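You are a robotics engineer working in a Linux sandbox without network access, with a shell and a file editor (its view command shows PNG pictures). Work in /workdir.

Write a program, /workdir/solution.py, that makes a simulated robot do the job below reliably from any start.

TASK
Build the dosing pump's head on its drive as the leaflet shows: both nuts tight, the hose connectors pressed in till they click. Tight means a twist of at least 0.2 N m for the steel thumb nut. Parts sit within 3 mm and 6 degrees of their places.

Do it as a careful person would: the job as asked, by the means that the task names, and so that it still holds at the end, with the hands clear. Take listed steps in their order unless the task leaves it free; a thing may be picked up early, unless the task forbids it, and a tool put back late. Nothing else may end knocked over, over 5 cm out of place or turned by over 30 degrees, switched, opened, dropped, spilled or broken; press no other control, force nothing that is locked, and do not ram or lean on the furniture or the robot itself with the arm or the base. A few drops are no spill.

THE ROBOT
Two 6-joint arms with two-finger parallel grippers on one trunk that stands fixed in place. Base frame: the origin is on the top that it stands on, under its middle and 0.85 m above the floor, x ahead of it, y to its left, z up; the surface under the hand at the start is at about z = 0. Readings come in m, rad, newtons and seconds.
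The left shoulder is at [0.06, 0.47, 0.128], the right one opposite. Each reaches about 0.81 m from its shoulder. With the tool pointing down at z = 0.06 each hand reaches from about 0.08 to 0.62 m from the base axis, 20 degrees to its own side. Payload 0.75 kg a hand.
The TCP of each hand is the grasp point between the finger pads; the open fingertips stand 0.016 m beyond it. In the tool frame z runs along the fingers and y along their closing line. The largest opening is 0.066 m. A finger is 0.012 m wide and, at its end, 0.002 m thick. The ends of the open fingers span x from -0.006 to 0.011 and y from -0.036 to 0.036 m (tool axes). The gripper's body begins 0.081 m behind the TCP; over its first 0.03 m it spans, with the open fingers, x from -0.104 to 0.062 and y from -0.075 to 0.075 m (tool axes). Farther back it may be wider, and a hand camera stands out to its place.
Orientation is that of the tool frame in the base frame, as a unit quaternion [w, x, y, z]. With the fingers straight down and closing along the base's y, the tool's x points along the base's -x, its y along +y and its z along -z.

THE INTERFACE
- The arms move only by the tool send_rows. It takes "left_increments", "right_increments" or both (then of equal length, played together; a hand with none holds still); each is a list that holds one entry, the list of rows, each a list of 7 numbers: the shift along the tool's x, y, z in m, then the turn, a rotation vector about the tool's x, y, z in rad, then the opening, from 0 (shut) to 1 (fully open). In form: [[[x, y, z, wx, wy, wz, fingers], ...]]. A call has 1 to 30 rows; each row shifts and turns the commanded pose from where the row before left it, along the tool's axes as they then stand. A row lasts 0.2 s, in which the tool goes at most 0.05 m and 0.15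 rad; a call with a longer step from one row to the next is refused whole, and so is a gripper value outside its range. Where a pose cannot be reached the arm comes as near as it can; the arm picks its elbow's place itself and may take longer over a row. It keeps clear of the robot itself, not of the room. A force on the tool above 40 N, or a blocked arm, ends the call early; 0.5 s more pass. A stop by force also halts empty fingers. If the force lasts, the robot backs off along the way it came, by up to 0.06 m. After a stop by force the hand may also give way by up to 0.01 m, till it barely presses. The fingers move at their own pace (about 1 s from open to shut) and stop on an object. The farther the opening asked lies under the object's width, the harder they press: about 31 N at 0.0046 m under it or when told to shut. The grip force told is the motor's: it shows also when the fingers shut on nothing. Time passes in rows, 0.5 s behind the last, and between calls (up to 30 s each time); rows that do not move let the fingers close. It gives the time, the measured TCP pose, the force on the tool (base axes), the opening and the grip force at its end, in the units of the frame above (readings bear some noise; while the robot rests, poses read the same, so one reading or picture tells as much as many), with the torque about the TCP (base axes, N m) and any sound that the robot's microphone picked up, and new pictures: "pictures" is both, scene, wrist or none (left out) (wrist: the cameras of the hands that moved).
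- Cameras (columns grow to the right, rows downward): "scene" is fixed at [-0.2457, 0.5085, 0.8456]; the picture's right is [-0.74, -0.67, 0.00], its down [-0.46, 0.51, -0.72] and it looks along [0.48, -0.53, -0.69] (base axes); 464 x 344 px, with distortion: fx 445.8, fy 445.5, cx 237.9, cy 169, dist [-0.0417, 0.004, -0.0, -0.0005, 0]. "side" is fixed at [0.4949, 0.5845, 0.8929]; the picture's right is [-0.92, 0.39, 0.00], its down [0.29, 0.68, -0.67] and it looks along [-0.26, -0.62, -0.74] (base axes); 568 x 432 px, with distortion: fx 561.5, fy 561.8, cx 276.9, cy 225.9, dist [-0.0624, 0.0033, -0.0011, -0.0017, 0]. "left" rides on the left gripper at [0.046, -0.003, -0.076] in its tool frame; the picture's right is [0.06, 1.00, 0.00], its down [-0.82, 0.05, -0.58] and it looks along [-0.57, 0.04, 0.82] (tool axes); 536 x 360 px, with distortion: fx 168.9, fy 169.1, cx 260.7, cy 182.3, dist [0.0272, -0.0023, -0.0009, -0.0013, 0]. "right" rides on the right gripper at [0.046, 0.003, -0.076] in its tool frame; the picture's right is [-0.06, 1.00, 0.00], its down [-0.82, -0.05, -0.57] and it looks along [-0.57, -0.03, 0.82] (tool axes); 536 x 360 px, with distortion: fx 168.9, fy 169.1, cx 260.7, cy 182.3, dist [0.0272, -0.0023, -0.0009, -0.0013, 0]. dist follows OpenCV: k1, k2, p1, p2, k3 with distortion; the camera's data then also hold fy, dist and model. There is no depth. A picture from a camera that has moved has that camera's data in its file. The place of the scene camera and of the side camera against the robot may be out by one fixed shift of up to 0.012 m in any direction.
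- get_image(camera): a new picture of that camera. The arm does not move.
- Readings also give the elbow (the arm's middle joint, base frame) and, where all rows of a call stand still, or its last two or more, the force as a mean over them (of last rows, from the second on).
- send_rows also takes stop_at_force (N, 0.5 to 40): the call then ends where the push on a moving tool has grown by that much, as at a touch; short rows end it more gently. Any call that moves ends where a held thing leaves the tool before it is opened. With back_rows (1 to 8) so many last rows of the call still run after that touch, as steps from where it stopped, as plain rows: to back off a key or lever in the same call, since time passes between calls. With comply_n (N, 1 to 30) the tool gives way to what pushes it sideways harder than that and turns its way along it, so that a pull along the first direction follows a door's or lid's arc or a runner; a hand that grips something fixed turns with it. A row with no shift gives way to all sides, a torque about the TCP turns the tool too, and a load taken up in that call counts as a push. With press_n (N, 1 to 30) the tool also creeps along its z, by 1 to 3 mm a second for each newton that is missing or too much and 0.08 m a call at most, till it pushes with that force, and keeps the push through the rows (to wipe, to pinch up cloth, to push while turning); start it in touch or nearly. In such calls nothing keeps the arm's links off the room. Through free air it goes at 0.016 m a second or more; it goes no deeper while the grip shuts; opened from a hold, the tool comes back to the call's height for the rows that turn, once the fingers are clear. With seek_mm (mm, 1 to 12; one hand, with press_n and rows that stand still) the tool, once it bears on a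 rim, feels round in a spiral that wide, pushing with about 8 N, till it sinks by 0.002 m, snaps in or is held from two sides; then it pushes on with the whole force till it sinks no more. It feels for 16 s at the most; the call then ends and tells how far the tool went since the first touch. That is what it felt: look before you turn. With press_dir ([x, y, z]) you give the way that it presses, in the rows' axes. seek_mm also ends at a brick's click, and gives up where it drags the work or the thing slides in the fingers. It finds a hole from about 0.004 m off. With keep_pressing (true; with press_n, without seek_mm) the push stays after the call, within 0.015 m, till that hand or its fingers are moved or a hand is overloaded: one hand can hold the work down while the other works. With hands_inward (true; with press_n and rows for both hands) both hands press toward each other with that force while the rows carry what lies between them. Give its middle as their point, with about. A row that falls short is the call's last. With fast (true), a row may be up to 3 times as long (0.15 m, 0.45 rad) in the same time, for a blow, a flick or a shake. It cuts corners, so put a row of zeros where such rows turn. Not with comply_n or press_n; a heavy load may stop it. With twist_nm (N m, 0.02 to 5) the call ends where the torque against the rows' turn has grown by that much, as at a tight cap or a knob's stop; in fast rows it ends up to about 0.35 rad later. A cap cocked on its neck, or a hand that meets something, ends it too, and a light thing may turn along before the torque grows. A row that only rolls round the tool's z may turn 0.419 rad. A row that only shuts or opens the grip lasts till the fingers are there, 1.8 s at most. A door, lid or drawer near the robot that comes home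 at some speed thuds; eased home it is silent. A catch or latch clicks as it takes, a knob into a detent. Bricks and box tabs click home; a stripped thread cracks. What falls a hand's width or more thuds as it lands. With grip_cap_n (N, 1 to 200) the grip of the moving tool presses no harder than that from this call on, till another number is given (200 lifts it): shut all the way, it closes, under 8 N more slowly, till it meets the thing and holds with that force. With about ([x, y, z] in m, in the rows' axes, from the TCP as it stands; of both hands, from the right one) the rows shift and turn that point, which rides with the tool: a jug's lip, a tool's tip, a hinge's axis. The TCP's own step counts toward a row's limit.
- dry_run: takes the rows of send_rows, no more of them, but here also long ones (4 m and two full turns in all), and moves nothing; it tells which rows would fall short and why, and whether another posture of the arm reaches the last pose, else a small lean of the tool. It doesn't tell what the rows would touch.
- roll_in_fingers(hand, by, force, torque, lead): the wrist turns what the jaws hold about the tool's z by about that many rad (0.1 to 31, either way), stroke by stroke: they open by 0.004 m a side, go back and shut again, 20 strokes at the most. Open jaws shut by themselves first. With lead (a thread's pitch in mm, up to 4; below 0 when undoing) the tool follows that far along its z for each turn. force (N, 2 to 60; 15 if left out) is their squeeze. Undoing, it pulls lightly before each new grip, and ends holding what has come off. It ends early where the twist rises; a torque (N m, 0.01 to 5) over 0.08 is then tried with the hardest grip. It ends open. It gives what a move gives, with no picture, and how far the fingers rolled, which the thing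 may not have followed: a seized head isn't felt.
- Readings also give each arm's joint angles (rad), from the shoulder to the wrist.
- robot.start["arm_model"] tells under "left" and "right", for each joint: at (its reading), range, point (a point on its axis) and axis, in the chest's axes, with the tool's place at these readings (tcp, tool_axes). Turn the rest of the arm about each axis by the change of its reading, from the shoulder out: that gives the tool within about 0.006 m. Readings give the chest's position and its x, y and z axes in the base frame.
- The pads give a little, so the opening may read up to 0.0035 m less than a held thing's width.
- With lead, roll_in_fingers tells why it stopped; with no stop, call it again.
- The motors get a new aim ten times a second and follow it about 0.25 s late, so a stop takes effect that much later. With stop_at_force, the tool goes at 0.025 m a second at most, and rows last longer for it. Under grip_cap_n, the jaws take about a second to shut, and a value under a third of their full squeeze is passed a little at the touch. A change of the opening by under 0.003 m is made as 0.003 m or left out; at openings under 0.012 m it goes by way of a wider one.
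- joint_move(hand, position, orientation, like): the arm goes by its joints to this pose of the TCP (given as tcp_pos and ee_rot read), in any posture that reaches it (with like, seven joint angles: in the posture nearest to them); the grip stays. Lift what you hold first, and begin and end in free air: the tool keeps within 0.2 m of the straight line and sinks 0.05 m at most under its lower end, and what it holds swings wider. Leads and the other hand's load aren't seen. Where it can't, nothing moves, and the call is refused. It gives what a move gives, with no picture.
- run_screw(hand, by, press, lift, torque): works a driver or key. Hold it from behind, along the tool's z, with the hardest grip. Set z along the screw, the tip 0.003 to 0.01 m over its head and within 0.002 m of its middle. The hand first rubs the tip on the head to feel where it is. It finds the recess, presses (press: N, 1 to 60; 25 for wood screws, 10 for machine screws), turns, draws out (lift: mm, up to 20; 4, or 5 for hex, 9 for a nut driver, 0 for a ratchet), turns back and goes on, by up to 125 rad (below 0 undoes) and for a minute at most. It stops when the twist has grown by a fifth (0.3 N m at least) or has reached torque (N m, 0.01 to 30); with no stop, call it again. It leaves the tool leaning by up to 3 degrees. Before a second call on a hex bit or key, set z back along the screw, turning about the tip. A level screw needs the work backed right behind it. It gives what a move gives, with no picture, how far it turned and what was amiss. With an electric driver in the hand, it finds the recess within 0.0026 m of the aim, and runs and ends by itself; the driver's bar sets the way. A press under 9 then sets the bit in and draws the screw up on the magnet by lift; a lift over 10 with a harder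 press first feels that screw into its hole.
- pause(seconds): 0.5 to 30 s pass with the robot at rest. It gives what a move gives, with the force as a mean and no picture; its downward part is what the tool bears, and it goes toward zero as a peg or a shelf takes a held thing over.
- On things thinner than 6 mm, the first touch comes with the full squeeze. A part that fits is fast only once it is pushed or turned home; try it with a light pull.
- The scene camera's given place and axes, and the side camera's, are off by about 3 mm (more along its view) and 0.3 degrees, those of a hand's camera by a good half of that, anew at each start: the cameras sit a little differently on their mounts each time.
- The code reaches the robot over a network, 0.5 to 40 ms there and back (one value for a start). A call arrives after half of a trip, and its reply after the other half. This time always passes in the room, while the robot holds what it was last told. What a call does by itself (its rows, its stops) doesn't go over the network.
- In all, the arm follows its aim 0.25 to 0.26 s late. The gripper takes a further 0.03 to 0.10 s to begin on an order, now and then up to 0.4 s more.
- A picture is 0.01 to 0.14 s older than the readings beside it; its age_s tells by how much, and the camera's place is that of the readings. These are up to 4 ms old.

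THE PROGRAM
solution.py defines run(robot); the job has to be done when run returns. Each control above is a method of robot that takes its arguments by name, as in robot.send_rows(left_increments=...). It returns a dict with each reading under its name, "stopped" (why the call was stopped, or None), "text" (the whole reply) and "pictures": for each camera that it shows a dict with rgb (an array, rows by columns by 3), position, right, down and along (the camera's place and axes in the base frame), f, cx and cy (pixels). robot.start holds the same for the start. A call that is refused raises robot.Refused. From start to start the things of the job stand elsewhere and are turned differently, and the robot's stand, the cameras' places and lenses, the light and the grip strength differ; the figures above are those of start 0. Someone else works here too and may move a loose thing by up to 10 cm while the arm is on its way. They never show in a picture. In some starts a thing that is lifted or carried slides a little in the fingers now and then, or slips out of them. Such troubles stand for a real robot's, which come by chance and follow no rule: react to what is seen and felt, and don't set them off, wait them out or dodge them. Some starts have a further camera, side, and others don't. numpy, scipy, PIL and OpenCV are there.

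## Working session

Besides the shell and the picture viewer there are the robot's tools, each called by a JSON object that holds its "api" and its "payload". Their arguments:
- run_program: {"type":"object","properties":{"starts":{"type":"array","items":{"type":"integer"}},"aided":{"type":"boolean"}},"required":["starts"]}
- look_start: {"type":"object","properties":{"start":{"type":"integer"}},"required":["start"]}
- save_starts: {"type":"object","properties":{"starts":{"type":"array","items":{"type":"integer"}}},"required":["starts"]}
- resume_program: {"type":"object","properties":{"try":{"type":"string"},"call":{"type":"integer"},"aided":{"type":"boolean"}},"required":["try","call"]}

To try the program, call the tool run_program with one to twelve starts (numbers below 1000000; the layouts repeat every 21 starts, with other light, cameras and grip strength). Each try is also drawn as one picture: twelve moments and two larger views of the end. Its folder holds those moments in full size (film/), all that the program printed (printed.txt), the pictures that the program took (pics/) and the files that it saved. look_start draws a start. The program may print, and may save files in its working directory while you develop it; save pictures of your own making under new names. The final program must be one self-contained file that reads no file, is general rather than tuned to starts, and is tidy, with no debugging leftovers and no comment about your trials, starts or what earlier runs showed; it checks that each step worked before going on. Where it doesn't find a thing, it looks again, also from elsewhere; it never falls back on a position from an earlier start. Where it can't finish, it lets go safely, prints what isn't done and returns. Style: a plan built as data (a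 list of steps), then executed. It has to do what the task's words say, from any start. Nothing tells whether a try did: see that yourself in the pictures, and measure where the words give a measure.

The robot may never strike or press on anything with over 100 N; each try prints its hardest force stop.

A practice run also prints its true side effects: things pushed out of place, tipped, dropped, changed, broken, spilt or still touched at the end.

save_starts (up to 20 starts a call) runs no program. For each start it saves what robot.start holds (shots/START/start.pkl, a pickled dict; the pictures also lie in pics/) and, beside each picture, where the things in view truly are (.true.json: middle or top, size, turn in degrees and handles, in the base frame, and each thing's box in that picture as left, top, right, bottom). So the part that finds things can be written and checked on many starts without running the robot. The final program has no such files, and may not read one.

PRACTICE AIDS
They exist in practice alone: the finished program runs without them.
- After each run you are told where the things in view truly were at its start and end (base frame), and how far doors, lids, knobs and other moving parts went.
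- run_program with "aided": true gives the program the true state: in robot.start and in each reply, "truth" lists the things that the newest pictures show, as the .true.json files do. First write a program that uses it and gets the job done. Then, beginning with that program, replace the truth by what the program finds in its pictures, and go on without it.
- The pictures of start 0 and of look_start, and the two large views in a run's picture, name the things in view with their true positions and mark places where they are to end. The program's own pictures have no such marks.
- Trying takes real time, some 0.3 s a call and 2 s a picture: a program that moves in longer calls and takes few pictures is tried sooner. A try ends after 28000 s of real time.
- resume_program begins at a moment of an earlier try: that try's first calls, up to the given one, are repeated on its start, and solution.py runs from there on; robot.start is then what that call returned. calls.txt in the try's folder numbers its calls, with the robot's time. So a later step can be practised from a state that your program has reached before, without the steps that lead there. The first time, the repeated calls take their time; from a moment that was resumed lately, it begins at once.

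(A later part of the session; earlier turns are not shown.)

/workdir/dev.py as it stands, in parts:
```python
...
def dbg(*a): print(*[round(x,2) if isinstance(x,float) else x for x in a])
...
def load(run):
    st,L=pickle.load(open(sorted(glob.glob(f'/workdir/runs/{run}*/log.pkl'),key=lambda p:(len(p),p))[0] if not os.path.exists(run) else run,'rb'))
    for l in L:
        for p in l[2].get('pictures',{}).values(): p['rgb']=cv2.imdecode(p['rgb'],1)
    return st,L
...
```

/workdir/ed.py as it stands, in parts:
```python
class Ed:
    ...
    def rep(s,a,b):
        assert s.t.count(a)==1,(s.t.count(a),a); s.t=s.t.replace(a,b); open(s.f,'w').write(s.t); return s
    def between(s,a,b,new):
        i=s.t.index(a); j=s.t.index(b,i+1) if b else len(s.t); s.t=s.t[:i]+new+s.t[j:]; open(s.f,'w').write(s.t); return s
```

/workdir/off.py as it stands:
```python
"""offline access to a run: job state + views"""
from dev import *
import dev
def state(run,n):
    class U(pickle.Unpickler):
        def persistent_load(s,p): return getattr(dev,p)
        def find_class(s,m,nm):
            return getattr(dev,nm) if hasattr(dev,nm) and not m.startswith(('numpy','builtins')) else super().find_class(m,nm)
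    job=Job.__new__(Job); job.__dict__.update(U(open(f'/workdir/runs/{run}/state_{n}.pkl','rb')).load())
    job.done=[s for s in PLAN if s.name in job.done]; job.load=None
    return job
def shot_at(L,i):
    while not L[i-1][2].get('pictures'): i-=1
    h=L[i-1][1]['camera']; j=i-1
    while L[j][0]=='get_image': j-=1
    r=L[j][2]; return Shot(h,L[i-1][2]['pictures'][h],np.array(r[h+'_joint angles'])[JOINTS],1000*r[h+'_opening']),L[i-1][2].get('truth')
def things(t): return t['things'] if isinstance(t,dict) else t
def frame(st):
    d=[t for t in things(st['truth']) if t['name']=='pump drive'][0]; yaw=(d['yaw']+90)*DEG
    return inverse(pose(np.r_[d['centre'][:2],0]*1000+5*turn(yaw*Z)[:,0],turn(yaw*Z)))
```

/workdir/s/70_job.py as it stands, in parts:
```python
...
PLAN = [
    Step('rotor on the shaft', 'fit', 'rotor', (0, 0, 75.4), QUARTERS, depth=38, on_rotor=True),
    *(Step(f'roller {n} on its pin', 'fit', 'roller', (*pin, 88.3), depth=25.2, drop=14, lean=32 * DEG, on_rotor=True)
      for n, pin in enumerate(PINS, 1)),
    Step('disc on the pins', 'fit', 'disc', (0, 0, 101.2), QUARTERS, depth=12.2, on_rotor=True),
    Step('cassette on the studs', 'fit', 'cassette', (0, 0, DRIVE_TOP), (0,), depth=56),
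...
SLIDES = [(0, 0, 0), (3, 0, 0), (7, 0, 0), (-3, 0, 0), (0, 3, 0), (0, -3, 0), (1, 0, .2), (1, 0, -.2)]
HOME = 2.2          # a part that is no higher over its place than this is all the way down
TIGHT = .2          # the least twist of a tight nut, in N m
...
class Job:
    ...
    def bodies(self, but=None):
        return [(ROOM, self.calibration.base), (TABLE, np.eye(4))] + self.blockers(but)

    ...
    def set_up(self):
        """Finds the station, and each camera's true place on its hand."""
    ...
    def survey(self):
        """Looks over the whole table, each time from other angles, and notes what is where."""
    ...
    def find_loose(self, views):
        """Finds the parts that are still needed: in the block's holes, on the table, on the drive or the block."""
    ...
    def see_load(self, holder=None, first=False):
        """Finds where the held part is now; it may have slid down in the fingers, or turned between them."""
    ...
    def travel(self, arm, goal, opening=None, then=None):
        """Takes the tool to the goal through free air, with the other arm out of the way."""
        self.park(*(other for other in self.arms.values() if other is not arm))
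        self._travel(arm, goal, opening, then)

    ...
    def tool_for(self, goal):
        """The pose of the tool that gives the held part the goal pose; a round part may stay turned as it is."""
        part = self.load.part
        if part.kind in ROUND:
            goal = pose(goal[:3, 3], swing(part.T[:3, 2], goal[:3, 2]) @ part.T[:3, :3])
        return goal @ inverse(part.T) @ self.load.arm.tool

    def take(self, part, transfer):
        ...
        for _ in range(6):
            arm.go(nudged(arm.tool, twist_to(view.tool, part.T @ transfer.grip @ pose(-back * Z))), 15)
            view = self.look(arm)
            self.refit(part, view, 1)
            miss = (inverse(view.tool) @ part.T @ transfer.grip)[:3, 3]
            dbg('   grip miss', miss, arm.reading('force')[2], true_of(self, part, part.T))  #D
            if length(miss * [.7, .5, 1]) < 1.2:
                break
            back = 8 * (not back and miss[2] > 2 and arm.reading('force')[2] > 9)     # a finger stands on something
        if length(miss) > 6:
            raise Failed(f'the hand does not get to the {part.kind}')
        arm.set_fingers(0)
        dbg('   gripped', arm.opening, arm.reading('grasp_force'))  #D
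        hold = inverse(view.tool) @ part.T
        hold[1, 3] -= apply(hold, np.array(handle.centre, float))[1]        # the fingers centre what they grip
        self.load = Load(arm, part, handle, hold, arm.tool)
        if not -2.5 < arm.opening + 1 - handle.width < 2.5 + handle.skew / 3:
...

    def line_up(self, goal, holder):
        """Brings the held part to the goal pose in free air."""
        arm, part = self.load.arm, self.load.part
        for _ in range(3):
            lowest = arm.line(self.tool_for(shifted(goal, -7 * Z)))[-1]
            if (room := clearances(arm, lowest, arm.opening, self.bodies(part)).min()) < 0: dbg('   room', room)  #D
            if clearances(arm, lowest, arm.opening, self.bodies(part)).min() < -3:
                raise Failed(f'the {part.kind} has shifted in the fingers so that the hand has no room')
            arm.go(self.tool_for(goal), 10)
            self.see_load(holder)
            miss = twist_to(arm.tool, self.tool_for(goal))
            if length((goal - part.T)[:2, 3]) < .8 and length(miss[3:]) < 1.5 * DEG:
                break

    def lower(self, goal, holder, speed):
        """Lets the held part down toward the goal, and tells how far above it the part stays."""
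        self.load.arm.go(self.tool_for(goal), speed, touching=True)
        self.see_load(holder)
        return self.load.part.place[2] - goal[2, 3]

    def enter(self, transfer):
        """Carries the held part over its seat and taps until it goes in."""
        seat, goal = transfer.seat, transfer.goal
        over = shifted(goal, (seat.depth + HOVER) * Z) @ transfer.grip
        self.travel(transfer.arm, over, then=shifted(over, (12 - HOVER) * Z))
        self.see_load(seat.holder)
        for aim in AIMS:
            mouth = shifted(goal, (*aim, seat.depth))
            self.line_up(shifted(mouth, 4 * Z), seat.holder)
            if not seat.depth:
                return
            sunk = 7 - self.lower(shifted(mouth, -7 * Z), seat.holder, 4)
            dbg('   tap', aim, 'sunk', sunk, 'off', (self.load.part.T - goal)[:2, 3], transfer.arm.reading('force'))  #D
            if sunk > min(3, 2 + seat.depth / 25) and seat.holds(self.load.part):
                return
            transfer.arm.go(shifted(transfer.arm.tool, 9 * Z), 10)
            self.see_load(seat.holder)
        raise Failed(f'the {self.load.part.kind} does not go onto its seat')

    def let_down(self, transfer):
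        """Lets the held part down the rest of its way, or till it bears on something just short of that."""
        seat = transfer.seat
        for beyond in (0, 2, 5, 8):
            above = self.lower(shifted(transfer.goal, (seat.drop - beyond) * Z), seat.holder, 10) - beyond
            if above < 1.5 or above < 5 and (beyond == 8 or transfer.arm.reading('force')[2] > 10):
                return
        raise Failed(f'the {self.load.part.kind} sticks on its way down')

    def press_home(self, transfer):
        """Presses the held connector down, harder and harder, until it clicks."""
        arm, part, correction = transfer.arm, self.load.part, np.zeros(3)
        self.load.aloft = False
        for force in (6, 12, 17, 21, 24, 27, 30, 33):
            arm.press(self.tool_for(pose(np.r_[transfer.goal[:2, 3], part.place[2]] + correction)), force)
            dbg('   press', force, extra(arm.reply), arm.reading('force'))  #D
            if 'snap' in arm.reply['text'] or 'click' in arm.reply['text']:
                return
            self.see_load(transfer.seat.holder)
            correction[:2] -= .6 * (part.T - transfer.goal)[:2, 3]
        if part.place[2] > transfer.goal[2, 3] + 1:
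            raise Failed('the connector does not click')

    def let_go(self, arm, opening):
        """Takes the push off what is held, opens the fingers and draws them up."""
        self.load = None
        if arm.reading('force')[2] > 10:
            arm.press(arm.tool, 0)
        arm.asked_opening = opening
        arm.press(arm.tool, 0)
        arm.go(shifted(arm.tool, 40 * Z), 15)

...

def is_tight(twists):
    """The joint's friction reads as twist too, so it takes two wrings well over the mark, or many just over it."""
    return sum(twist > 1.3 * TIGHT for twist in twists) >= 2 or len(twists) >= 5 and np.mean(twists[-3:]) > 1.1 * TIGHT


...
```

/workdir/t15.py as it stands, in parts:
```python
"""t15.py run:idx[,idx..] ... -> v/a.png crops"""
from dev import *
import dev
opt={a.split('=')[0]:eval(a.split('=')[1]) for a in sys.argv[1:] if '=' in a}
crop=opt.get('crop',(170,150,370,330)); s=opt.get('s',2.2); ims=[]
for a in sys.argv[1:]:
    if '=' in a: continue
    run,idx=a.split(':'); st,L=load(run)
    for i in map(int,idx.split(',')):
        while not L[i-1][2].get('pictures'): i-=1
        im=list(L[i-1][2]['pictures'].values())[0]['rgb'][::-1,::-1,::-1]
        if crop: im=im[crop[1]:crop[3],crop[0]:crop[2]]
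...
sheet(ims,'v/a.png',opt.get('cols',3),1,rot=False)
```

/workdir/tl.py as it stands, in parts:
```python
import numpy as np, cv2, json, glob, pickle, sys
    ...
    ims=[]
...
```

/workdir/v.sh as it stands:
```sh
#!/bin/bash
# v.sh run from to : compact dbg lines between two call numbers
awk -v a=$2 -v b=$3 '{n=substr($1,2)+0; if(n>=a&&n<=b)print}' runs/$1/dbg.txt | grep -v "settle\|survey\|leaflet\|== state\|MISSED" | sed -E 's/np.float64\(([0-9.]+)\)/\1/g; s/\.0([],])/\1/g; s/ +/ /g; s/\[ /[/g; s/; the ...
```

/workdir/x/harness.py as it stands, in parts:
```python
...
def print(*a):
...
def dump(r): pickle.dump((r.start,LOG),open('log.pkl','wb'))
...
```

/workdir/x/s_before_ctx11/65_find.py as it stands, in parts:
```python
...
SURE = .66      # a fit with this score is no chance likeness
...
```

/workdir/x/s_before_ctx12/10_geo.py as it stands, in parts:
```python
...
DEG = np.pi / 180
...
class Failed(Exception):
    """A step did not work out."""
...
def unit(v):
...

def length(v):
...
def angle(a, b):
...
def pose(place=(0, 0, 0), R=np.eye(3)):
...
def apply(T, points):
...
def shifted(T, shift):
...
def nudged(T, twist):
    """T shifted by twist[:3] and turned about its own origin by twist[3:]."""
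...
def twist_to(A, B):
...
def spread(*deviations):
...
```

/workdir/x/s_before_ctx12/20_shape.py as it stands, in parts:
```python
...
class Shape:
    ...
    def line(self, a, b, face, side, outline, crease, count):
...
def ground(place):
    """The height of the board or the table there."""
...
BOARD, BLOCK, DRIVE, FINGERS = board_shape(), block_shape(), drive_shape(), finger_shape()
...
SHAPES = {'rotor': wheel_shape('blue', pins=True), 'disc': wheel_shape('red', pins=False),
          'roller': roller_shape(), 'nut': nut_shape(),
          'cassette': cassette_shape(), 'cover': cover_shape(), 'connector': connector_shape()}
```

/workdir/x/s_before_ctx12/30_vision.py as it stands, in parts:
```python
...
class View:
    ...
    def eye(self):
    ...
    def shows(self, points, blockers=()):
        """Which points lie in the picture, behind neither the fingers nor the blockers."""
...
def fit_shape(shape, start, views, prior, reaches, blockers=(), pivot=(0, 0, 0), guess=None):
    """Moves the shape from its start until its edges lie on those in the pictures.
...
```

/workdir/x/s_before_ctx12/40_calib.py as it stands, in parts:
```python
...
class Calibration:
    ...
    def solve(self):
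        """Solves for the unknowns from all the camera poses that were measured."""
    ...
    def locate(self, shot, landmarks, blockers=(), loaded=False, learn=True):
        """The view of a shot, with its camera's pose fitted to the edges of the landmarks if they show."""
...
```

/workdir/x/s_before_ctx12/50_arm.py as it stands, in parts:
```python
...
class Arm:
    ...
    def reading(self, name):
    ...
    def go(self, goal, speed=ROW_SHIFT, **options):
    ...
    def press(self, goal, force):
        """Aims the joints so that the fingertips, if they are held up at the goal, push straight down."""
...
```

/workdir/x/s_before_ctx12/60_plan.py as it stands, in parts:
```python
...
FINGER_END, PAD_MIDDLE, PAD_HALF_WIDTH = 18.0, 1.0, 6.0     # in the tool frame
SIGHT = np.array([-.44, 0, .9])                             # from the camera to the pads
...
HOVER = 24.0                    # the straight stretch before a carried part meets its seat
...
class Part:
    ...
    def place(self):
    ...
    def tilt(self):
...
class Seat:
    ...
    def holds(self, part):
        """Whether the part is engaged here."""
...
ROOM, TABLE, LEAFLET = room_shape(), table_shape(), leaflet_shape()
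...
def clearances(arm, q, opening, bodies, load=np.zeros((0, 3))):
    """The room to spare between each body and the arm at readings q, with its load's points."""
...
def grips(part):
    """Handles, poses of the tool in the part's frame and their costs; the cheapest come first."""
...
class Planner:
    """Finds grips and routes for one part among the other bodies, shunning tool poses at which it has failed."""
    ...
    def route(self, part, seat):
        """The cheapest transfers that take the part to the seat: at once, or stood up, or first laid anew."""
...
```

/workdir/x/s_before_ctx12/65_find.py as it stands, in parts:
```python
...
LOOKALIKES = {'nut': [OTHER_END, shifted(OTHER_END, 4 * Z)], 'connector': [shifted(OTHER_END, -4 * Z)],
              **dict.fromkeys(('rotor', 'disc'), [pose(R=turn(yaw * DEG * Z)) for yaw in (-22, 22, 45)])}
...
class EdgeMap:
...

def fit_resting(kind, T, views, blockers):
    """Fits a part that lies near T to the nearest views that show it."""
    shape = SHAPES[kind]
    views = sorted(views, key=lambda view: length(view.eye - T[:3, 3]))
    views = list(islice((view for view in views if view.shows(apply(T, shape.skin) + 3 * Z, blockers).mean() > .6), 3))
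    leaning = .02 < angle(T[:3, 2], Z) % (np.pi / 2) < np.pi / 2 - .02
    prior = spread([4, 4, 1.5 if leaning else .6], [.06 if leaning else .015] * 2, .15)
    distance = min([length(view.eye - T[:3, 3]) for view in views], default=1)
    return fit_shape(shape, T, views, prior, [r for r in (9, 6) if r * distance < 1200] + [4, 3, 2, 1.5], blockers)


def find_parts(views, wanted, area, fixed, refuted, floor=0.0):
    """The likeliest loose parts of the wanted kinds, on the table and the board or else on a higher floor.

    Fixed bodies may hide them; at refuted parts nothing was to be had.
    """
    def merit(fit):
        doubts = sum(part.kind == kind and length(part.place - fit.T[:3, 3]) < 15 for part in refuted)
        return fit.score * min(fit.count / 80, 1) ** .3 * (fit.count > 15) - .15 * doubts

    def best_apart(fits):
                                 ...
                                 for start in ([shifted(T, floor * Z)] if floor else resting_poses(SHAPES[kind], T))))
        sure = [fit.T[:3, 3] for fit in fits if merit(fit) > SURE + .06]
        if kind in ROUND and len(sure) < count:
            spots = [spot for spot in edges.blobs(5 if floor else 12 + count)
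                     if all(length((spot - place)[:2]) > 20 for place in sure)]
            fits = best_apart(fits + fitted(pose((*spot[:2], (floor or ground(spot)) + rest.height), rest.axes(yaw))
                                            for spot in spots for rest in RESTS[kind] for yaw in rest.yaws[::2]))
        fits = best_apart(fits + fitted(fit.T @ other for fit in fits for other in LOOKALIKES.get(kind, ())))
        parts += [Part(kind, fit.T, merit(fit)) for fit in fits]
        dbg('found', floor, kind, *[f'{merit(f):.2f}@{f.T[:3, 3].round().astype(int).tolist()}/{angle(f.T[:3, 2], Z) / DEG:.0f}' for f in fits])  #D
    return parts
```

```bash
cd /workdir && python3 - <<'E'
from ed import Ed
e=Ed('70_job.py')
e.between("    def line_up(self, goal, holder):","    def let_down(self, transfer):",'''    def line_up(self, goal, holder):
        """Brings the held part to a stand a little over the goal pose."""
        arm, part, over = self.load.arm, self.load.part, shifted(goal, 4 * Z)
        for _ in range(3):
            room = clearances(arm, arm.line(self.tool_for(goal))[-1], arm.opening, self.bodies(part)).min()
            if room < 0: dbg('   room', room)  #D
            if room < -3:
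                raise Failed(f'the {part.kind} has shifted in the fingers so that the hand has no room')
            arm.go(self.tool_for(over), 10)
            self.see_load(holder)
            miss = twist_to(arm.tool, self.tool_for(over))
            if length((over - part.T)[:2, 3]) < .8 and length(miss[3:]) < 1.5 * DEG:
                break

    def tap(self, mouth, holder):
        """Lets the held part down on a seat's mouth, no harder than need be, and tells how far it sinks in."""
        arm, touch = self.load.arm, self.tool_for(mouth)
        for depth in (3, 5.2, 7.5):
            arm.go(shifted(touch, -depth * Z), 4, touching=True)
            dbg('    stage', depth, arm.reading('force'), (arm.tool - touch)[:3, 3])  #D
            if arm.reading('force')[2] > BEARING:
                break
        self.see_load(holder)
        return mouth[2, 3] - self.load.part.place[2]

    def enter(self, transfer):
        """Carries the held part over its seat and taps until it goes in."""
        arm, seat, goal, part, misses = transfer.arm, transfer.seat, transfer.goal, self.load.part, []
        over = shifted(goal, (seat.depth + HOVER) * Z) @ transfer.grip
        self.travel(arm, over, then=shifted(over, (12 - HOVER) * Z))
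        self.see_load(seat.holder)
        while len(misses) < TAPS:
            aim = likeliest_aim(misses, over[:2, :3] @ SIGHT)
            mouth = shifted(goal, (*aim, seat.depth))
            self.line_up(mouth, seat.holder)
            if not seat.depth:
                return
            sunk = self.tap(mouth, seat.holder)
            dbg('   tap', aim, 'sunk', sunk, 'off', (self.load.part.T - goal)[:2, 3], transfer.arm.reading('force'))  #D
            if sunk > min(3, 2 + seat.depth / 25) and seat.holds(part):
                return
            misses.append((part.T - goal)[:2, 3])
            arm.go(shifted(arm.tool, 9 * Z), 10)
            self.see_load(seat.holder)
        raise Failed(f'the {part.kind} does not go onto its seat')

''')
e.between("    def let_down(self, transfer):","    def press_home(self, transfer):",'''    def let_down(self, transfer):
        """Lets the held part down the rest of its way, or till it bears on something just short of that."""
        arm, seat, part = transfer.arm, transfer.seat, self.load.part
        for beyond in (0, 2, 5, 8):
            arm.go(self.tool_for(shifted(transfer.goal, (seat.drop - beyond) * Z)), 10, touching=True)
            self.see_load(seat.holder)
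            above = part.place[2] - transfer.goal[2, 3] - seat.drop
            if above < 1.5 or above < 5 and (beyond == 8 or arm.reading('force')[2] > BEARING):
                return
        raise Failed(f'the {part.kind} sticks on its way down')

''')
e.rep("HOME = 2.2  ","TAPS = 16           # how often a part is tried on its seat\nBEARING = 9.5       # an upward force on the tool, in N, that is more than the joints' friction\nHOME = 2.2  ")
e.rep("        if arm.reading('force')[2] > 10:\n            arm.press(arm.tool, 0)","        if arm.reading('force')[2] > BEARING:\n            arm.press(arm.tool, 0)")
e.rep("arm.reading('force')[2] > 9)     # a finger","arm.reading('force')[2] > BEARING)     # a finger")
e.rep("def is_tight(twists):",'''def likeliest_aim(misses, sight):
    """Where to tap next, beside the seat's middle, after taps that missed; the camera errs most along its sight."""
    aims = np.array(list(product(np.linspace(-3.6, 3.6, 19), repeat=2)))
    doubt = .75 ** 2 * np.eye(2) + 1.3 ** 2 * np.outer(sight, sight)
    chance = np.exp(-(aims @ np.linalg.inv(doubt) * aims).sum(1) / 2)
    for miss in misses:
        chance *= 1 - .55 * np.exp(-((aims - miss) ** 2).sum(1))
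    return aims[chance.argmax()]


def is_tight(twists):''')
E
grep -n "self.lower\|def lower" s/*.py; python3 build.py dev SETBACKS=4; cat > tt.py <<'E'
from dev import *
for sight in ([.44,0],[.95,0]):
    m=[]
    for i in range(16):
        a=likeliest_aim(m,np.array(sight)); m.append(a+np.random.randn(2)*.3)
        print(a.round(1),end=' ')
    print()
E
python3 tt.py
```

```text
2263 lines
[0. 0.] [-0.4  0. ] [-0.8 -0.4] [-1.2  0. ] [1.2 0. ] [-0.4  0.8] [-0.4 -0.8] [0.8 0.8] [-0.8 -0.8] [-1.2  0.4] [ 1.2 -0.8] [0.4 1.2] [-0.8  0.8] [1.6 0. ] [ 0.4 -0.8] [-0.4 -0.8] 
[0. 0.] [-0.8  0. ] [1.2 0. ] [-1.6  0. ] [0.4 0.8] [0.  0.8] [-2.  0.] [2. 0.] [ 0.8 -0.8] [0.4 0.8] [-1.6 -0.8] [1.6 0. ] [-2.  -0.4] [-0.8  0.8] [ 1.2 -0.8] [0.8 0.4] 
```

```bash
cd /workdir && sed -i 's/doubt = .75 \*\* 2/doubt = .9 ** 2/' s/70_job.py && python3 build.py dev SETBACKS=4 && ./v.sh 032_start98 0 75 260
```

```text
2263 lines
[1 0] station 0.78 [339.1 -84.5 1.6] []
[33 34] drive 0.77 0.86 0.93 0.9 0.87 0.83/232 [0.3 -0.2] -0.13
[33 34] on seat rotor 0.04/179@75.4 0.04/184@79.4 0.04/191@83.4 0.04/195@87.4 0.04/195@91.6 [-0.1 0.1 105.9] 0.12
[33 34] on seat connector 0.00/70@28.3 0.03/93@33.2 0.06/91@36.2 [-94.9 -235.5 36.2] 0.03
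[33 34] on seat connector 0.01/104@28.5 0.07/104@32.9 0.09/104@36.5 [-94.9 -279.5 36.5] 0.01
[33 34] found 0.0 cassette 0.88@[24, 241, 8]/1
[33 34] found 0.0 cover 0.96@[-110, 251, 8]/0
[33 34] found 0.0 rotor 0.87@[50, -146, 12]/0
[33 34] found 0.0 disc 0.95@[120, -239, 9]/12
[33 34] found 0.0 connector 0.95@[-130, -220, 15]/90 0.89@[-107, -352, 7]/90
[33 34] found 0.0 roller 0.98@[-34, -165, 16]/0 0.88@[52, 108, 16]/0 0.79@[95, 69, 16]/0 0.68@[116, -130, 8]/90
[33 34] found 0.0 nut 0.81@[-17, -375, 8]/0 0.60@[-41, -325, 13]/90
[33 34] found 70.0 nut
[33 34] found 20.0 nut 0.40@[-97, -232, 28]/0
[33 34] ** setback: no rotor was found that a hand can bring to its seat
[65 98] drive 0.81 0.7 0.95 0.79 0.79 0.82/313 [0.2 -0.2] -0.09
[65 98] drive 0.81 0.72 0.95 0.76 0.79 0.83/311 [0. -0.3] -0.1
[65 98] on seat rotor 0.04/234@75.4 0.04/234@79.4 0.04/237@83.4 0.03/234@87.4 0.03/230@91.6 [0.5 0. 110.3] 0.29
[65 98] on seat connector 0.00/82@28.3 0.05/104@32.9 0.06/104@36.1 [-95. -235.4 36.1] 0.01
[65 98] on seat connector 0.01/80@28.4 0.06/102@33.6 0.10/102@36.5 [-95. -279.4 36.5] 0.05
[65 98] found 0.0 cassette 0.88@[24, 241, 8]/1
[65 98] found 0.0 cover 0.88@[-110, 251, 8]/0
[65 98] found 0.0 rotor 0.83@[50, -145, 12]/0
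[65 98] found 0.0 disc 0.95@[120, -239, 9]/11
[65 98] found 0.0 connector 0.92@[-130, -220, 15]/90 0.92@[-107, -352, 7]/90
[65 98] found 0.0 roller 0.99@[-34, -165, 17]/0 0.87@[52, 108, 16]/0 0.78@[95, 69, 16]/0 0.72@[116, -130, 8]/90
[65 98] found 0.0 nut 0.82@[-16, -375, 8]/0 0.67@[-40, -325, 13]/90
[65 98] == route rotor on the shaft [50.1 -145.1 12.2] [('right', 4.2, [0, 0, 75], 0)] dry 0
[67 131] refit 0.85 0.84/101 0.59/101 0.59/101 0.40/101 [0.2 0.7 -0.2] [-0.3 0.1 0.9]
[69 132] refit 1.0 0.76/102 [0. 0.7 0.1] [0.3 0.2 0.8]
[69 132] grip miss [0.3 0.1 2.9] 4.1 TRUE-est [1.6 -1.3 0.5] tilt 0/0
[71 133] refit 1.0 0.73/103 [0.2 -0.2 -0.1] [-0. 0.3 0.3]
[71 133] grip miss [-0.7 1.3 0.5] 2.4 TRUE-est [1.4 -1. 0.6] tilt 0/1
[72 135] gripped 54.4 33.2
[74 136] load 0.85 fit 0.75/101 [-0.3 -0.2 -0.3] [-0.4 0. 1. ] at [52.3 -145.3 40.7] TRUE-est [1.6 -0.7 0.9] tilt 0/1
```

```bash
cd /workdir && cat t20.py t21.py | head -70; cat x/harness.py | head -90
```

```text
from off import *
import dev
dev.dbg=lambda *a:None
def first_survey(run):
    f=f'v/sv_{run}.pkl'
    if not os.path.exists(f):
        from t13 import replay
        st,L=load(run); n=next((i for i in range(2,len(L)) if sum(l[0]=='get_image' and l[1]['camera'] in HANDS for l in L[:i])>=13),len(L))
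        cal,shots,st,L=replay(run,n)
        for h in HANDS: cal.settle([s for s in shots if s.hand==h],STATION)
        views=[v for v in (cal.locate(s,STATION,learn=False) for s in shots) if v.located]; F=frame(st)
        tr={(t['name'],tuple(t['centre'])):dict(t,p=apply(F,np.array(t['centre'])*1000),dyaw=heading(F[:3,0])) for l in L[:n] for t in things(l[2].get('truth',[]))}
        pickle.dump(([dict(v.__dict__,image=v.image[...,:3].astype(np.uint8)) for v in views],list(tr.values()),find_leaflet(views[::2]).T),open(f,'wb'))
    vs,tr,leaf=pickle.load(open(f,'rb')); views=[]
    for d in vs:
        v=View.__new__(View); v.__dict__.update(d); v.image=View({'rgb':v.image[...,:3],'f':1,'cx':0,'cy':0},None).image; views.append(v)
    return views,tr,STATION.bodies+[(LEAFLET,leaf)]
if __name__=='__main__':
  for run in sys.argv[1:]:
    views,tr,fixed=first_survey(run); tr=[t for t in tr if t['name']=='hose connector']
    parts=find_parts(views,['connector']*3,WORK_AREA,fixed,[]); out=[]
    for p in parts:
        f=fit_resting('connector',p.T,views,fixed); g=fit_resting('connector',p.T@pose((0,0,-3.9))@OTHER_END,views,fixed)
        t=min(tr,key=lambda t:length(t['p']-p.place)); e=t['p']-p.place
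        out.append('%.2f/%d flip %.2f %s'%(p.merit,f.count,g.score,'z%.1f dyaw %.0f'%(e[2],wrap(heading(p.T[:3,2])-t['yaw']*DEG-t['dyaw'])/DEG) if length(e)<15 else 'PHANTOM'))
    print(run[-2:],' | '.join(out),flush=True)
"""offline: find_loose on cached first surveys"""
from t20 import *
KIND={'pump rotor': 'rotor', 'rotor disc': 'disc', 'pump roller': 'roller', 'steel thumb nut': 'nut', 'tube cassette': 'cassette', 'pump cover': 'cover', 'hose connector': 'connector'}
for run in sys.argv[1:]:
    views,tr,fixed=first_survey(run); job=Job.__new__(Job); job.__dict__.update(loose=[],refuted=[],done=[],drive=np.eye(4),rotor_yaw=0.,load=None,leaflet=fixed[-1][1])
    t0=time.process_time(); job.review(PLAN[0],views); job.find_loose(views); out=[]
    for t in tr:
        if t['name'] not in KIND: continue
        m=[q for q in job.loose if q.kind==KIND[t['name']] and length((q.place-t['p'])[:2])<16]
        if not m: out.append('MISSED %s %s'%(t['name'],t['p'].round()))
        elif abs(m[0].tilt/DEG-t['tilt'])>8 and t['name']!='pump roller' or m[0].merit<.72: out.append('%s %.2f tilt %d/%d'%(m[0].kind,m[0].merit,t['tilt'],m[0].tilt/DEG))
    print(run[-2:],'%.0fs'%(time.process_time()-t0),len(job.loose),out,flush=True)


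# ---- development harness
import pickle, time, os, sys, traceback, builtins
np.set_printoptions(precision=1, suppress=True, linewidth=200)
LOG=[]; CLOCK=[0]; OFFSET=[0]; RESUME=None; STOP=None; TRUE={}
def dbg(*a):
    with open('dbg.txt','a') as f: builtins.print('[%d %.0f]'%(len(LOG),CLOCK[0]),*[round(x,2) if isinstance(x,float) else x for x in a],file=f)
def print(*a):
    dbg('**',*a)
    if a[0]!='done:': builtins.print('%.0f'%CLOCK[0],*a,flush=True)
def note(r):
    t=r.get('truth')
    if t: TRUE['last']=t['things'] if isinstance(t,dict) else t; TRUE.setdefault('all',[]).extend(TRUE['last'])
class Logged:
    def __init__(s,robot): s._r=robot; s.start=robot.start; s.Refused=robot.Refused; note(robot.start)
    def __getattr__(s,name):
        def call(**k):
            t=time.time(); r=getattr(s._r,name)(**k); CLOCK[0]=r.get('clock',CLOCK[0]); note(r)
            c=dict(r); c['pictures']={n:{**p,'rgb':cv2.imencode('.png',p['rgb'])[1]} for n,p in r.get('pictures',{}).items()}
            LOG.append((name,k,c,time.time()-t))
            if 'heard' in r.get('text','') or r.get('stopped'): dbg('   !!',extra(r)[:150])
            return r
        return call
def extra(r): return ' | '.join(l for l in r['text'].split('\n') if l and not l.startswith(('left_','right_','chest','clock','right joints','left joints','pictures','truth')))
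KIND={'pump rotor': 'rotor', 'rotor disc': 'disc', 'pump roller': 'roller', 'steel thumb nut': 'nut', 'tube cassette': 'cassette', 'pump cover': 'cover', 'hose connector': 'connector'}
MIDDLE={'rotor':(0,0,12.4),'cassette':(-8,0,29.5),'cover':(0,0,12.8)}
def true_frame():
    d=[t for t in TRUE['all'] if t['name']=='pump drive'][0]; yaw=(d['yaw']+90)*DEG
    return inverse(pose(np.r_[d['centre'][:2],0]*1000+5*turn(yaw*Z)[:,0],turn(yaw*Z)))
def true_of(job,part,T):
    c=[t for t in TRUE.get('last',[]) if KIND.get(t['name'])==part.kind]
    if not c: return ''
    p=apply(T,np.array(MIDDLE.get(part.kind,(0,0,0)),float)); t=min(c,key=lambda t:length(apply(true_frame(),np.array(t['centre'])*1000)-p))
    return 'TRUE-est %s tilt %d/%.0f'%((apply(true_frame(),np.array(t['centre'])*1000)-p).round(1),t['tilt'],angle(T[:3,2],Z)/DEG)
def truth(job):
    if 'all' not in TRUE: return
    seen={(t['name'],tuple(t['centre'])):t for t in TRUE['all'][-250:] if t['name'] in KIND}
    for t in seen.values():
        p=apply(true_frame(),np.array(t['centre'])*1000)
        m=[q for q in job.loose if q.kind==KIND[t['name']] and length((q.place-p)[:2])<16]
        if p[2]<70 and not m: dbg('MISSED',t['name'],p,t['tilt'])
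        elif m and abs(m[0].tilt/DEG-t['tilt'])>10: dbg('TILT',t['name'],p,t['tilt'],m[0].tilt/DEG)
NAMES=('Arm','Part','Calibration','Chain','Transfer','Step','Load','Handle')
def save_state(job,name):
    robots=[(a,a.robot,a.reply) for a in job.arms.values()]
    for a,_,r in robots: a.robot=None; a.reply={k:v for k,v in r.items() if k!='pictures'}
    d={k:v for k,v in job.__dict__.items() if k not in('robot','views')}; d['done']=[s.name for s in job.done]; d['call']=len(LOG)+OFFSET[0]
    class P(pickle.Pickler):
        def persistent_id(s,o):
            if isinstance(o,type) and o.__name__ in NAMES: return o.__name__
    with open(f'state_{name}.pkl','wb') as f: P(f).dump(d)
    for a,rb,r in robots: a.robot=rb; a.reply=r
    dbg('== state',name,'call',d['call'],'cpu',round(time.process_time()))
def load_state(job,path):
    class U(pickle.Unpickler):
        def persistent_load(s,p): return globals()[p]
    job.__dict__.update(U(open(path,'rb')).load()); OFFSET[0]=job.call
    job.done=[s for s in PLAN if s.name in job.done]
    for a in job.arms.values(): a.robot=job.robot; a.reply={**a.reply,**job.robot.start}
def dump(r): pickle.dump((r.start,LOG),open('log.pkl','wb'))
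def checkpoint(job):
    save_state(job,len(job.done)); dump(job.robot)
    if STOP is not None and len(job.done)>=STOP: raise KeyboardInterrupt
_run=run
def run(robot):
    r=Logged(robot); t=time.time()
    if RESUME:
        def init(s,robot): s.robot=robot; load_state(s,RESUME)
        Job.__init__=init; Job.set_up=lambda s:None
    try: _run(r)
    except KeyboardInterrupt: pass
    except Exception: dbg(traceback.format_exc()); traceback.print_exc(file=sys.stdout)
    finally:
        dump(r); builtins.print('sim',round(CLOCK[0]),'real',round(time.time()-t),'in calls',round(sum(l[3] for l in LOG)),'pictures',sum(l[0]=='get_image' for l in LOG),'cpu',round(time.process_time()))
```

```bash
cd /workdir && grep -n "leaflet\|survey\|state" runs/032_start98/dbg.txt | head -8; cat t13.py | head -30; grep -h "leaflet" runs/03[12]*/dbg.txt | awk '{print $4,$5,$6,$7,$8,$9}' | tr '\n' ';'
```

```text
5:[33 34] survey 0.83 0.8 0.59 0.72 0.71 0.94 0.94 0.89 0.74 0.9 0.92 0.79 0.87 0.91 0.9 []
6:[33 34] leaflet 0.86 230 [161.7  38.1   3.9]
19:[33 34] == state 0 call 33 cpu 54
25:[65 98] survey 0.86 0.7 0.78 0.76 0.83 0.82 0.97 0.91 0.73 0.9 0.76 0.95 0.96 0.96 0.94 []
26:[65 98] leaflet 0.85 237 [162.7  37.7   3.4]
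37:[65 98] == state 0 call 65 cpu 92
56:[89 149] == state 1 call 89 cpu 95
73:[118 183] == state 2 call 118 cpu 111
from dev import *
def replay(run,upto=27):
    st,L=load(run)
    cal=Calibration(st)
    fit=find_station(L[0][2]['pictures']['scene']); cal.set_station(fit.T[:3,3],heading(fit.T[:3,0]))
    for h in HANDS: cal.check_mount(h,st['pictures'][h])
    shots=[];last=st
    for name,k,r,_ in L[1:upto]:
        if name=='get_image':
            h=k['camera']; shots.append(Shot(h,r['pictures'][h],np.array(last[h+'_joint angles'])[JOINTS],1000*last[h+'_opening']))
        else: last=r
    return cal,shots,st,L
if __name__=='__main__':
    cal,shots,st,L=replay(sys.argv[1]); ims=[]
    print(cal.values[:3], [ (t['centre'],t['yaw']) for t in st['truth']['things'] if t['name']=='pump drive'] if isinstance(st['truth'],dict) else '')
    for s in shots:
        T,_,_=cal.camera(s.hand,s.q)
        v=cal.locate(s,STATION,[],False,True); print(s.hand,round(v.score,2),twist_to(T,v.T)[:3],twist_to(T,v.T)[3:]/DEG)
        ims.append(overlay(v,STATION.bodies,1,label='%.2f'%v.score))
    sheet(ims,'v/a.png',3,1,rot=False)
0.89 207 [181.4 51.7 3. ];0.81 228 [186.2 50. 3. ];0.9 223 [186.8 51. 1.6] ;0.93 237 [164.9 59.4 3.9] ;0.9 217 [184.2 47.5 3.5] ;0.92 239 [184.8 90.3 4.1] ;0.89 229 [185.2 90.4 3. ];0.81 230 [175. 89.3 2.5] ;0.77 237 [173.8 96.9 0.1] ;0.93 222 [172.6 72.4 3.5] ;0.78 217 [159.7 59.7 2.6] ;0.86 205 [183.4 18.7 3.6] ;0.8 234 [184.3 19.7 2.3] ;0.85 222 [174.8 38.1 3.6] ;0.92 217 [175.6 63.3 3.8] ;0.92 226 [176.1 64.3 3.1] ;0.89 225 [165.9 56.1 3.8] ;0.92 216 [176.4 57.5 4. ];0.85 228 [185.9 49.9 3.7] ;0.89 237 [184.9 90.3 3.5] ;0.91 222 [171.2 93.6 3.9] ;0.78 233 [172.1 94. 2.8] ;0.82 235 [135.1 63.2 2.9] ;0.84 219 [173.7 43.1 3.1] ;0.8 230 [174.8 43.7 1.6] ;0.79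 266 [173.9 43.4 2.9] ;0.78 218 [174.4 43.2 2.1] ;0.79 231 [174.8 43.8 1.7] ;0.81 215 [169.7 38.4 3.3] ;0.9 230 [176.1 58.2 3.3] ;0.85 226 [177.4 58.7 1.3] ;0.88 229 [160.6 60.3 4. ];0.76 235 [161.4 61.1 2.8] ;0.62 246 [160.5 69.1 3.1] ;0.81 229 [160.7 60.8 3.4] ;0.79 238 [161.4 61.2 2.8] ;0.59 227 [182.6 30.8 -1.2] ;0.9 213 [175.3 63.6 3.3] ;0.8 233 [170.9 60. 3.8] ;0.78 233 [171.6 61.3 2.6] ;0.86 230 [161.7 38.1 3.9] ;0.85 237 [162.7 37.7 3.4] ;0.81 262 [162.2 37.6 3.3] ;
```

```bash
cd /workdir && cat > rp.py <<'E'
"""replay robot: feeds logged replies (from call index k on) whatever the arguments"""
from off import *
import dev
class Done(BaseException): pass
class Replay:
    class Refused(Exception): pass
    def __init__(s,run,k=0,end=None):
        s.start,s.L=load(run); s.k=k; s.end=end or len(s.L)
    def __getattr__(s,name):
        def call(**kw):
            if name=='dry_run' and s.L[s.k][0]!='dry_run': return {'text':'ok'}
            while name!='dry_run' and s.L[s.k][0]=='dry_run': s.k+=1
            if s.k>=s.end: raise Done
            assert s.L[s.k][0]==name,(s.k,name,s.L[s.k][0])
            s.k+=1; return s.L[s.k-1][2]
        return call
E
cat > tt.py <<'E'
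from rp import *
r=Replay('032_start98'); job=Job(r); job.set_up(); job.survey(); print(r.k)
pickle.dump(0,open('/tmp/x','wb'))
part=[p for p in job.loose if p.kind=='rotor'][0]; print(part.T, part.merit)
seat=job.seat(PLAN[0]); pl=Planner(job.arms.values(),job.bodies(part),[])
print(pl.route(part,seat))
arm=job.arms['right']
for handle,grip,cost in grips(part)[:24:3]:
    q=arm.solve(part.T@grip)
    print(None if q is None else [(i,round(c,1)) for i,c in enumerate(clearances(arm,q,handle.opening,job.bodies(part))) if c<3])
for goal in seat.poses:
    q=arm.solve(goal@grip)
    print('put',None if q is None else [(i,round(c,1)) for i,c in enumerate(clearances(arm,q,handle.opening,job.bodies(part))) if c<3])
print([(p.kind,p.place.round(),round(p.merit,2)) for p in job.loose], len(job.bodies(part)))
E
python3 tt.py 2>&1 | tail -40 | cut -c1-400
```

```text
station 0.78 [339.14 -84.48   1.56] []
settle right 1024 1024 1024 499 1022 1022 817 984 1024 1012
settle left 186 275 267 209 318
   drive 0.77 0.86 0.93 0.9 0.87 0.83/232 [ 0.27 -0.2 ] -0.13
survey 0.83 0.8 0.59 0.72 0.71 0.94 0.94 0.89 0.74 0.9 0.92 0.79 0.87 0.91 0.9 []
leaflet 0.86 230 [161.74  38.13   3.87]
on seat rotor 0.04/179@75.4 0.04/184@79.4 0.04/191@83.4 0.04/195@87.4 0.04/195@91.6 [ -0.11   0.1  105.91] 0.12
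on seat connector 0.00/70@28.3 0.03/93@33.2 0.06/91@36.2 [ -94.93 -235.47   36.17] 0.03
on seat connector 0.01/104@28.5 0.07/104@32.9 0.09/104@36.5 [ -94.94 -279.46   36.54] 0.01
found 0.0 cassette 0.88@[24, 241, 8]/1
found 0.0 cover 0.96@[-110, 251, 8]/0
found 0.0 rotor 0.87@[50, -146, 12]/0
found 0.0 disc 0.95@[120, -239, 9]/12
found 0.0 connector 0.95@[-130, -220, 15]/90 0.89@[-107, -352, 7]/90
found 0.0 roller 0.98@[-34, -165, 16]/0 0.88@[52, 108, 16]/0 0.79@[95, 69, 16]/0 0.68@[116, -130, 8]/90
found 0.0 nut 0.81@[-17, -375, 8]/0 0.60@[-41, -325, 13]/90
found 70.0 nut
found 20.0 nut 0.40@[-97, -232, 28]/0
Traceback (most recent call last):
  File "/workdir/tt.py", line 2, in <module>
    r=Replay('032_start98'); job=Job(r); job.set_up(); job.survey(); print(r.k)
                                                       ~~~~~~~~~~^^
  File "/workdir/s/70_job.py", line 208, in survey
    truth(self)  #D
    ^^^^^
NameError: name 'truth' is not defined
```

```bash
cd /workdir && cat >> rp.py <<'E'
dev.truth=lambda job:None; dev.true_of=lambda *a:''; dev.checkpoint=lambda job:None; dev.extra=lambda r:''
E
python3 tt.py 2>&1 | tail -22 | cut -c1-400
```

```text
found 0.0 nut 0.81@[-17, -375, 8]/0 0.60@[-41, -325, 13]/90
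found 70.0 nut
found 20.0 nut 0.40@[-97, -232, 28]/0
33
[[   1.     -0.03    0.     50.34]
 [   0.03    1.      0.   -145.63]
 [  -0.     -0.      1.     11.78]
 [   0.      0.      0.      1.  ]] 0.8668958475356087
None
[(2, np.float64(-0.1)), (4, np.float64(2.8))]
[(2, np.float64(-0.1)), (4, np.float64(2.4))]
[(2, np.float64(-0.1))]
[(2, np.float64(-0.1))]
[(2, np.float64(-0.1)), (4, np.float64(2.7))]
[(2, np.float64(-0.1)), (4, np.float64(1.1))]
[(2, np.float64(-0.1))]
[(2, np.float64(-0.1))]
put [(4, np.float64(2.6))]
put [(4, np.float64(2.6))]
put [(4, np.float64(2.6))]
put None
[('roller', array([ -34., -165.,   16.]), 0.98), ('cover', array([-110.,  251.,    8.]), 0.96), ('disc', array([ 120., -239.,    9.]), 0.95), ('connector', array([-130., -220.,   15.]), 0.95), ('connector', array([-107., -352.,    7.]), 0.89), ('cassette', array([ 24., 241.,   8.]), 0.88), ('roller', array([ 52., 108.,  16.]), 0.88), ('rotor', array([  50., -146.,   12.]), 0.87), ('nut', array([ -
```

```bash
cd /workdir && python3 - <<'E'
from ed import Ed
e=Ed('60_plan.py')
e.between("        q = arm.solve(tool)\n        outer","        failures = sum(",'''        q = arm.solve(tool)
        outer = None if q is None else arm.solve(shifted(tool, away), q, margin=.05)
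        grounds = (TABLE, BLOCK, BOARD) if ground(apply(tool, FINGER_END * Z)) else (TABLE,)
        beneath = np.array([shape in grounds for shape, _ in self.bodies])      # the fingers may graze these
        if outer is None or ((inner := clearances(arm, q, opening, self.bodies)) + beneath).min() < 0:
            return np.inf, None
        way = min(clearances(arm, p, opening, self.bodies).min() for p in ((q + outer) / 2, outer))
        if (room := min((inner + 6 * beneath).min(), way)) < 0:
            return np.inf, None
''')
E
python3 tt.py 2>&1 | tail -14 | head -1 | cut -c1-200; sed -n 1,60p t10.py
```

```text
       [ 0. ,  0. ,  0. ,  1. ]]), cost=np.float64(4.3147865547762425))]
"""offline planner check on the true layouts"""
from dev import *
KIND={'pump rotor': 'rotor', 'rotor disc': 'disc', 'pump roller': 'roller', 'steel thumb nut': 'nut', 'tube cassette': 'cassette', 'pump cover': 'cover', 'hose connector': 'connector'}
def fake_clear(arm,path):
    if max(q[2] for q in path)<FOLDED: return True
    DRY[0]+=1
    for q in path[-3:]:
        T=arm.chain.forward(q+[0,0,.03,0,0,0])[0]; X=apply(T,np.array([(0,0,z) for z in np.linspace(-24,-91,8)]))-np.r_[arm.chain.points[0][:2],0]
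        if (np.hypot(np.hypot(X[:,0],X[:,1]),np.maximum(X[:,2]-18,0))-np.linspace(170,197,8)).min()<0: return False
    return True
Arm.stays_clear=fake_clear
def layout(n):
    T={}
    for f in glob.glob(f'shots/{n}/pics/*.true.json'):
        d=json.load(open(f))
        for t in (d['things'] if isinstance(d,dict) else d): T[t['name'],tuple(t['centre'])]=t
    return list(T.values())
def make(n):
    class R: start=pickle.load(open(f'shots/{n}/start.pkl','rb'))
    job=Job(R); L=layout(n); d=[t for t in L if t['name']=='pump drive'][0]; yaw=(d['yaw']+90)*DEG
    job.calibration.set_station(np.array(d['centre'])*1000+5*turn(yaw*Z)[:,0],yaw); B=job.calibration.base
    job.leaflet=pose((165 if n else 135,50,0),LEANING_BACK)
    for t in L:
        kind=KIND.get(t['name'])
        if not kind: continue
        c=np.array(t['centre'])*1000; foot=t['foot_top_z'][0]*1000; yaw=t['yaw']*DEG; R_=turn(yaw*Z)
        if kind in('rotor','disc'): c[2]=foot+4.4
        if kind in('cassette','cover'): c[2]=foot; R_=turn((yaw+np.pi/2)*Z)
        if kind=='cassette': c+=8*R_[:,0]
        if kind in('nut','roller','connector') and t['tilt']>10: R_=R_@turn(t['tilt']*DEG*X)
        T=B@pose(c,R_)
        if kind in('rotor','disc','cover') and t['tilt']>3: T=resting_poses(SHAPES[kind],pose((*T[:2,3],RESTS[kind][0].height),T[:3,:3]))[-1]
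        job.loose.append(Part(kind,T))
    return job
if __name__=='__main__':
  for n in map(int,sys.argv[1:]):
    job=make(n); s='%d:'%n
    for step in PLAN:
        if step.action!='tighten':
            t=time.process_time()
            try:
                part,route=job.choose(step.kind,job.seat(step)); job.loose.remove(part)
                s+=' %s[%s]'%(step.kind[:3],','.join('%s%.0f/%d'%(t.arm.hand[0],t.cost,round(angle((t.goal@t.grip)[:3,2],-Z)/DEG)) for t in route))
            except Failed as e: s+=' %s:FAIL%s'%(step.kind[:3],[(p.place.round().tolist(),round(p.tilt/DEG)) for p in job.loose if p.kind==step.kind])
            t=time.process_time()-t
            if t>4: s+='(%.0fs)'%t
        job.done.append(step)
    print(s,'dry',DRY[0],flush=True); DRY[0]=0
```

```bash
cd /workdir && ./v.sh 032_start85 972 1100 220 | head -60; python3 t15.py 032_start85:1895,1898 s=3 cols=2
```

```text
[972 680] !! stopped in row 4 (right hand): the held thing left the tool
[972 680] ** setback: the right arm was stopped (stopped in row 4 (right hand): the held thing left the tool
[1008 719] drive 0.84 0.97 0.99 0.87 1.0 0.78/975 [0.1 -1.1] -0.15
[1008 719] drive 0.83 0.97 0.99 0.87 1.0 0.79/971 [-0. -1.1] -0.17
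[1008 719] on seat connector 0.01/80@116.8 0.00/101@121.3 0.00/103@125.3 [-52.1 -47. 116.8] 0.0
[1008 719] on seat connector 0.02/105@28.9 0.06/105@32.7 0.06/104@36.1 [-95. -235.3 28.9] 0.03
[1008 719] on seat connector 0.00/80@28.4 0.08/104@33.8 0.14/103@36.7 [-95.2 -279.7 36.7] 0.16
[1008 719] found 0.0 connector 0.87@[58, -332, 7]/90 0.60@[-108, -216, 15]/90
[1008 719] found 70.0 connector
[1008 719] found 79.8 connector
[1008 719] found 105.6 connector
[1008 719] found 109.0 connector
[1008 719] found 115.0 connector
[1008 719] found 20.0 connector 0.54@[-111, -216, 27]/90
[1008 719] TILT hose connector [-107.5 -217.7 22. ] 135 90.0
```

View /workdir/v/a.png

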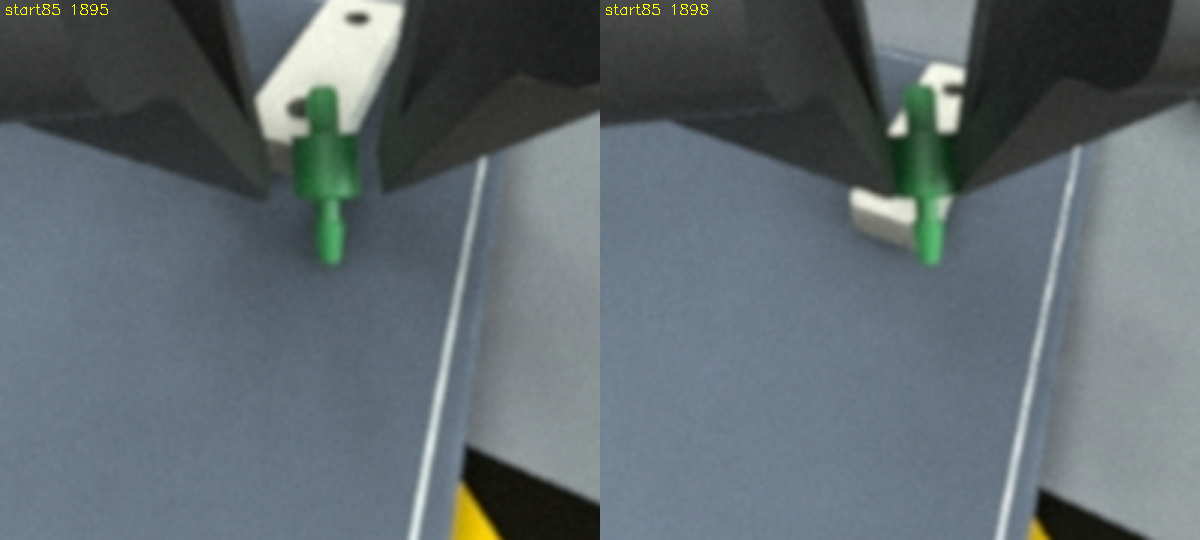

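```bash
cd /workdir && python3 - <<'E'
from ed import Ed
e=Ed('65_find.py')
e.between("def fit_resting(kind, T, views, blockers):","def find_parts(",'''def propped_poses(T):
    """How a connector may lean on something, either end up, that from above looks as if it lay at T."""
    across = unit(np.cross(Z, T[:3, 2]))
    return [nudged(T @ end, np.r_[12 * abs(slope) * Z, slope * across])
            for end in (np.eye(4), *LOOKALIKES['connector']) for slope in (-.75, -.35, .35, .75)]


def fit_resting(kind, T, views, blockers, play=1):
    """Fits a part that lies near T to the nearest views that show it; play widens the doubt about height and tilt."""
    shape = SHAPES[kind]
    views = sorted(views, key=lambda view: length(view.eye - T[:3, 3]))
    views = list(islice((view for view in views if view.shows(apply(T, shape.skin) + 3 * Z, blockers).mean() > .6), 3))
    leaning = .02 < angle(T[:3, 2], Z) % (np.pi / 2) < np.pi / 2 - .02
    prior = spread([4, 4, play * (1.5 if leaning else .6)], [play * (.06 if leaning else .015)] * 2, .15)
    distance = min([length(view.eye - T[:3, 3]) for view in views], default=1)
    return fit_shape(shape, T, views, prior, [r for r in (9, 6) if r * distance < 1200] + [4, 3, 2, 1.5], blockers)


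''')
e.rep("""        parts += [Part(kind, fit.T, merit(fit)) for fit in fits]
""","""        for doubtful in [fit for fit in fits if kind == 'connector' and merit(fit) < SURE + .06]:
            propped = max((fit_resting(kind, T, views, blockers, 3) for T in propped_poses(doubtful.T)), key=merit)
            dbg('propped', merit(doubtful), merit(propped), propped.T[:3, 3], angle(propped.T[:3, 2], Z) / DEG)  #D
            if merit(propped) > max(merit(doubtful) + .1, SURE):
                fits = best_apart(fits + [propped])
        parts += [Part(kind, fit.T, merit(fit)) for fit in fits]
""")
E
grep -n "def spread" -A6 s/10_geo.py; cat > tt.py <<'E'
from rp import *
run='032_start85'; st,L=load(run)
for end in (1008,1659,1941,2208):
    job=state(run,12)
    idx=[i+1 for i in range(end) if L[i][0]=='get_image'][-15:]
    shots=[shot_at(L,i)[0] for i in idx]
    views=[job.calibration.locate(s,job.landmarks,learn=False) for s in shots]; job.loose=[]
    t=time.process_time(); job.find_loose([v for v in views if v.located]); print(time.process_time()-t)
E
python3 tt.py | grep -v "on seat\|connector$"
```

```text
92:def spread(*deviations):
93-    return np.diag(np.square(np.concatenate([np.atleast_1d(d) for d in deviations]), dtype=float))
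94-
95-
96-def rectangle(half_x, half_y, x=0.0, y=0.0):
97-    return [(x + i * half_x, y + j * half_y) for i, j in ((-1, -1), (1, -1), (1, 1), (-1, 1))]
propped 0.6 0.93 [-109.04 -216.85   21.87] 134.73
found 0.0 connector 0.93@[-109, -217, 22]/135 0.87@[58, -332, 7]/90
8.963445335000001
propped 0.68 0.94 [-109.36 -216.73   22.22] 135.97
found 0.0 connector 0.94@[-109, -217, 22]/136
found 20.0 connector 0.75@[-110, -215, 27]/90
27.929449068000004
propped 0.62 0.91 [-108.2  -215.59   21.33] 132.99
found 0.0 connector 0.91@[-108, -216, 21]/133
propped 0.54 0.7 [-108.93 -215.62   27.1 ] 137.78
found 20.0 connector 0.70@[-109, -216, 27]/138
30.754745913
propped 0.63 0.91 [-108.34 -215.44   21.54] 132.64
found 0.0 connector 0.91@[-108, -215, 22]/133
propped 0.49 0.77 [-107.56 -217.98   27.13] 51.68
found 20.0 connector 0.77@[-108, -218, 27]/52
31.886555041999998
```

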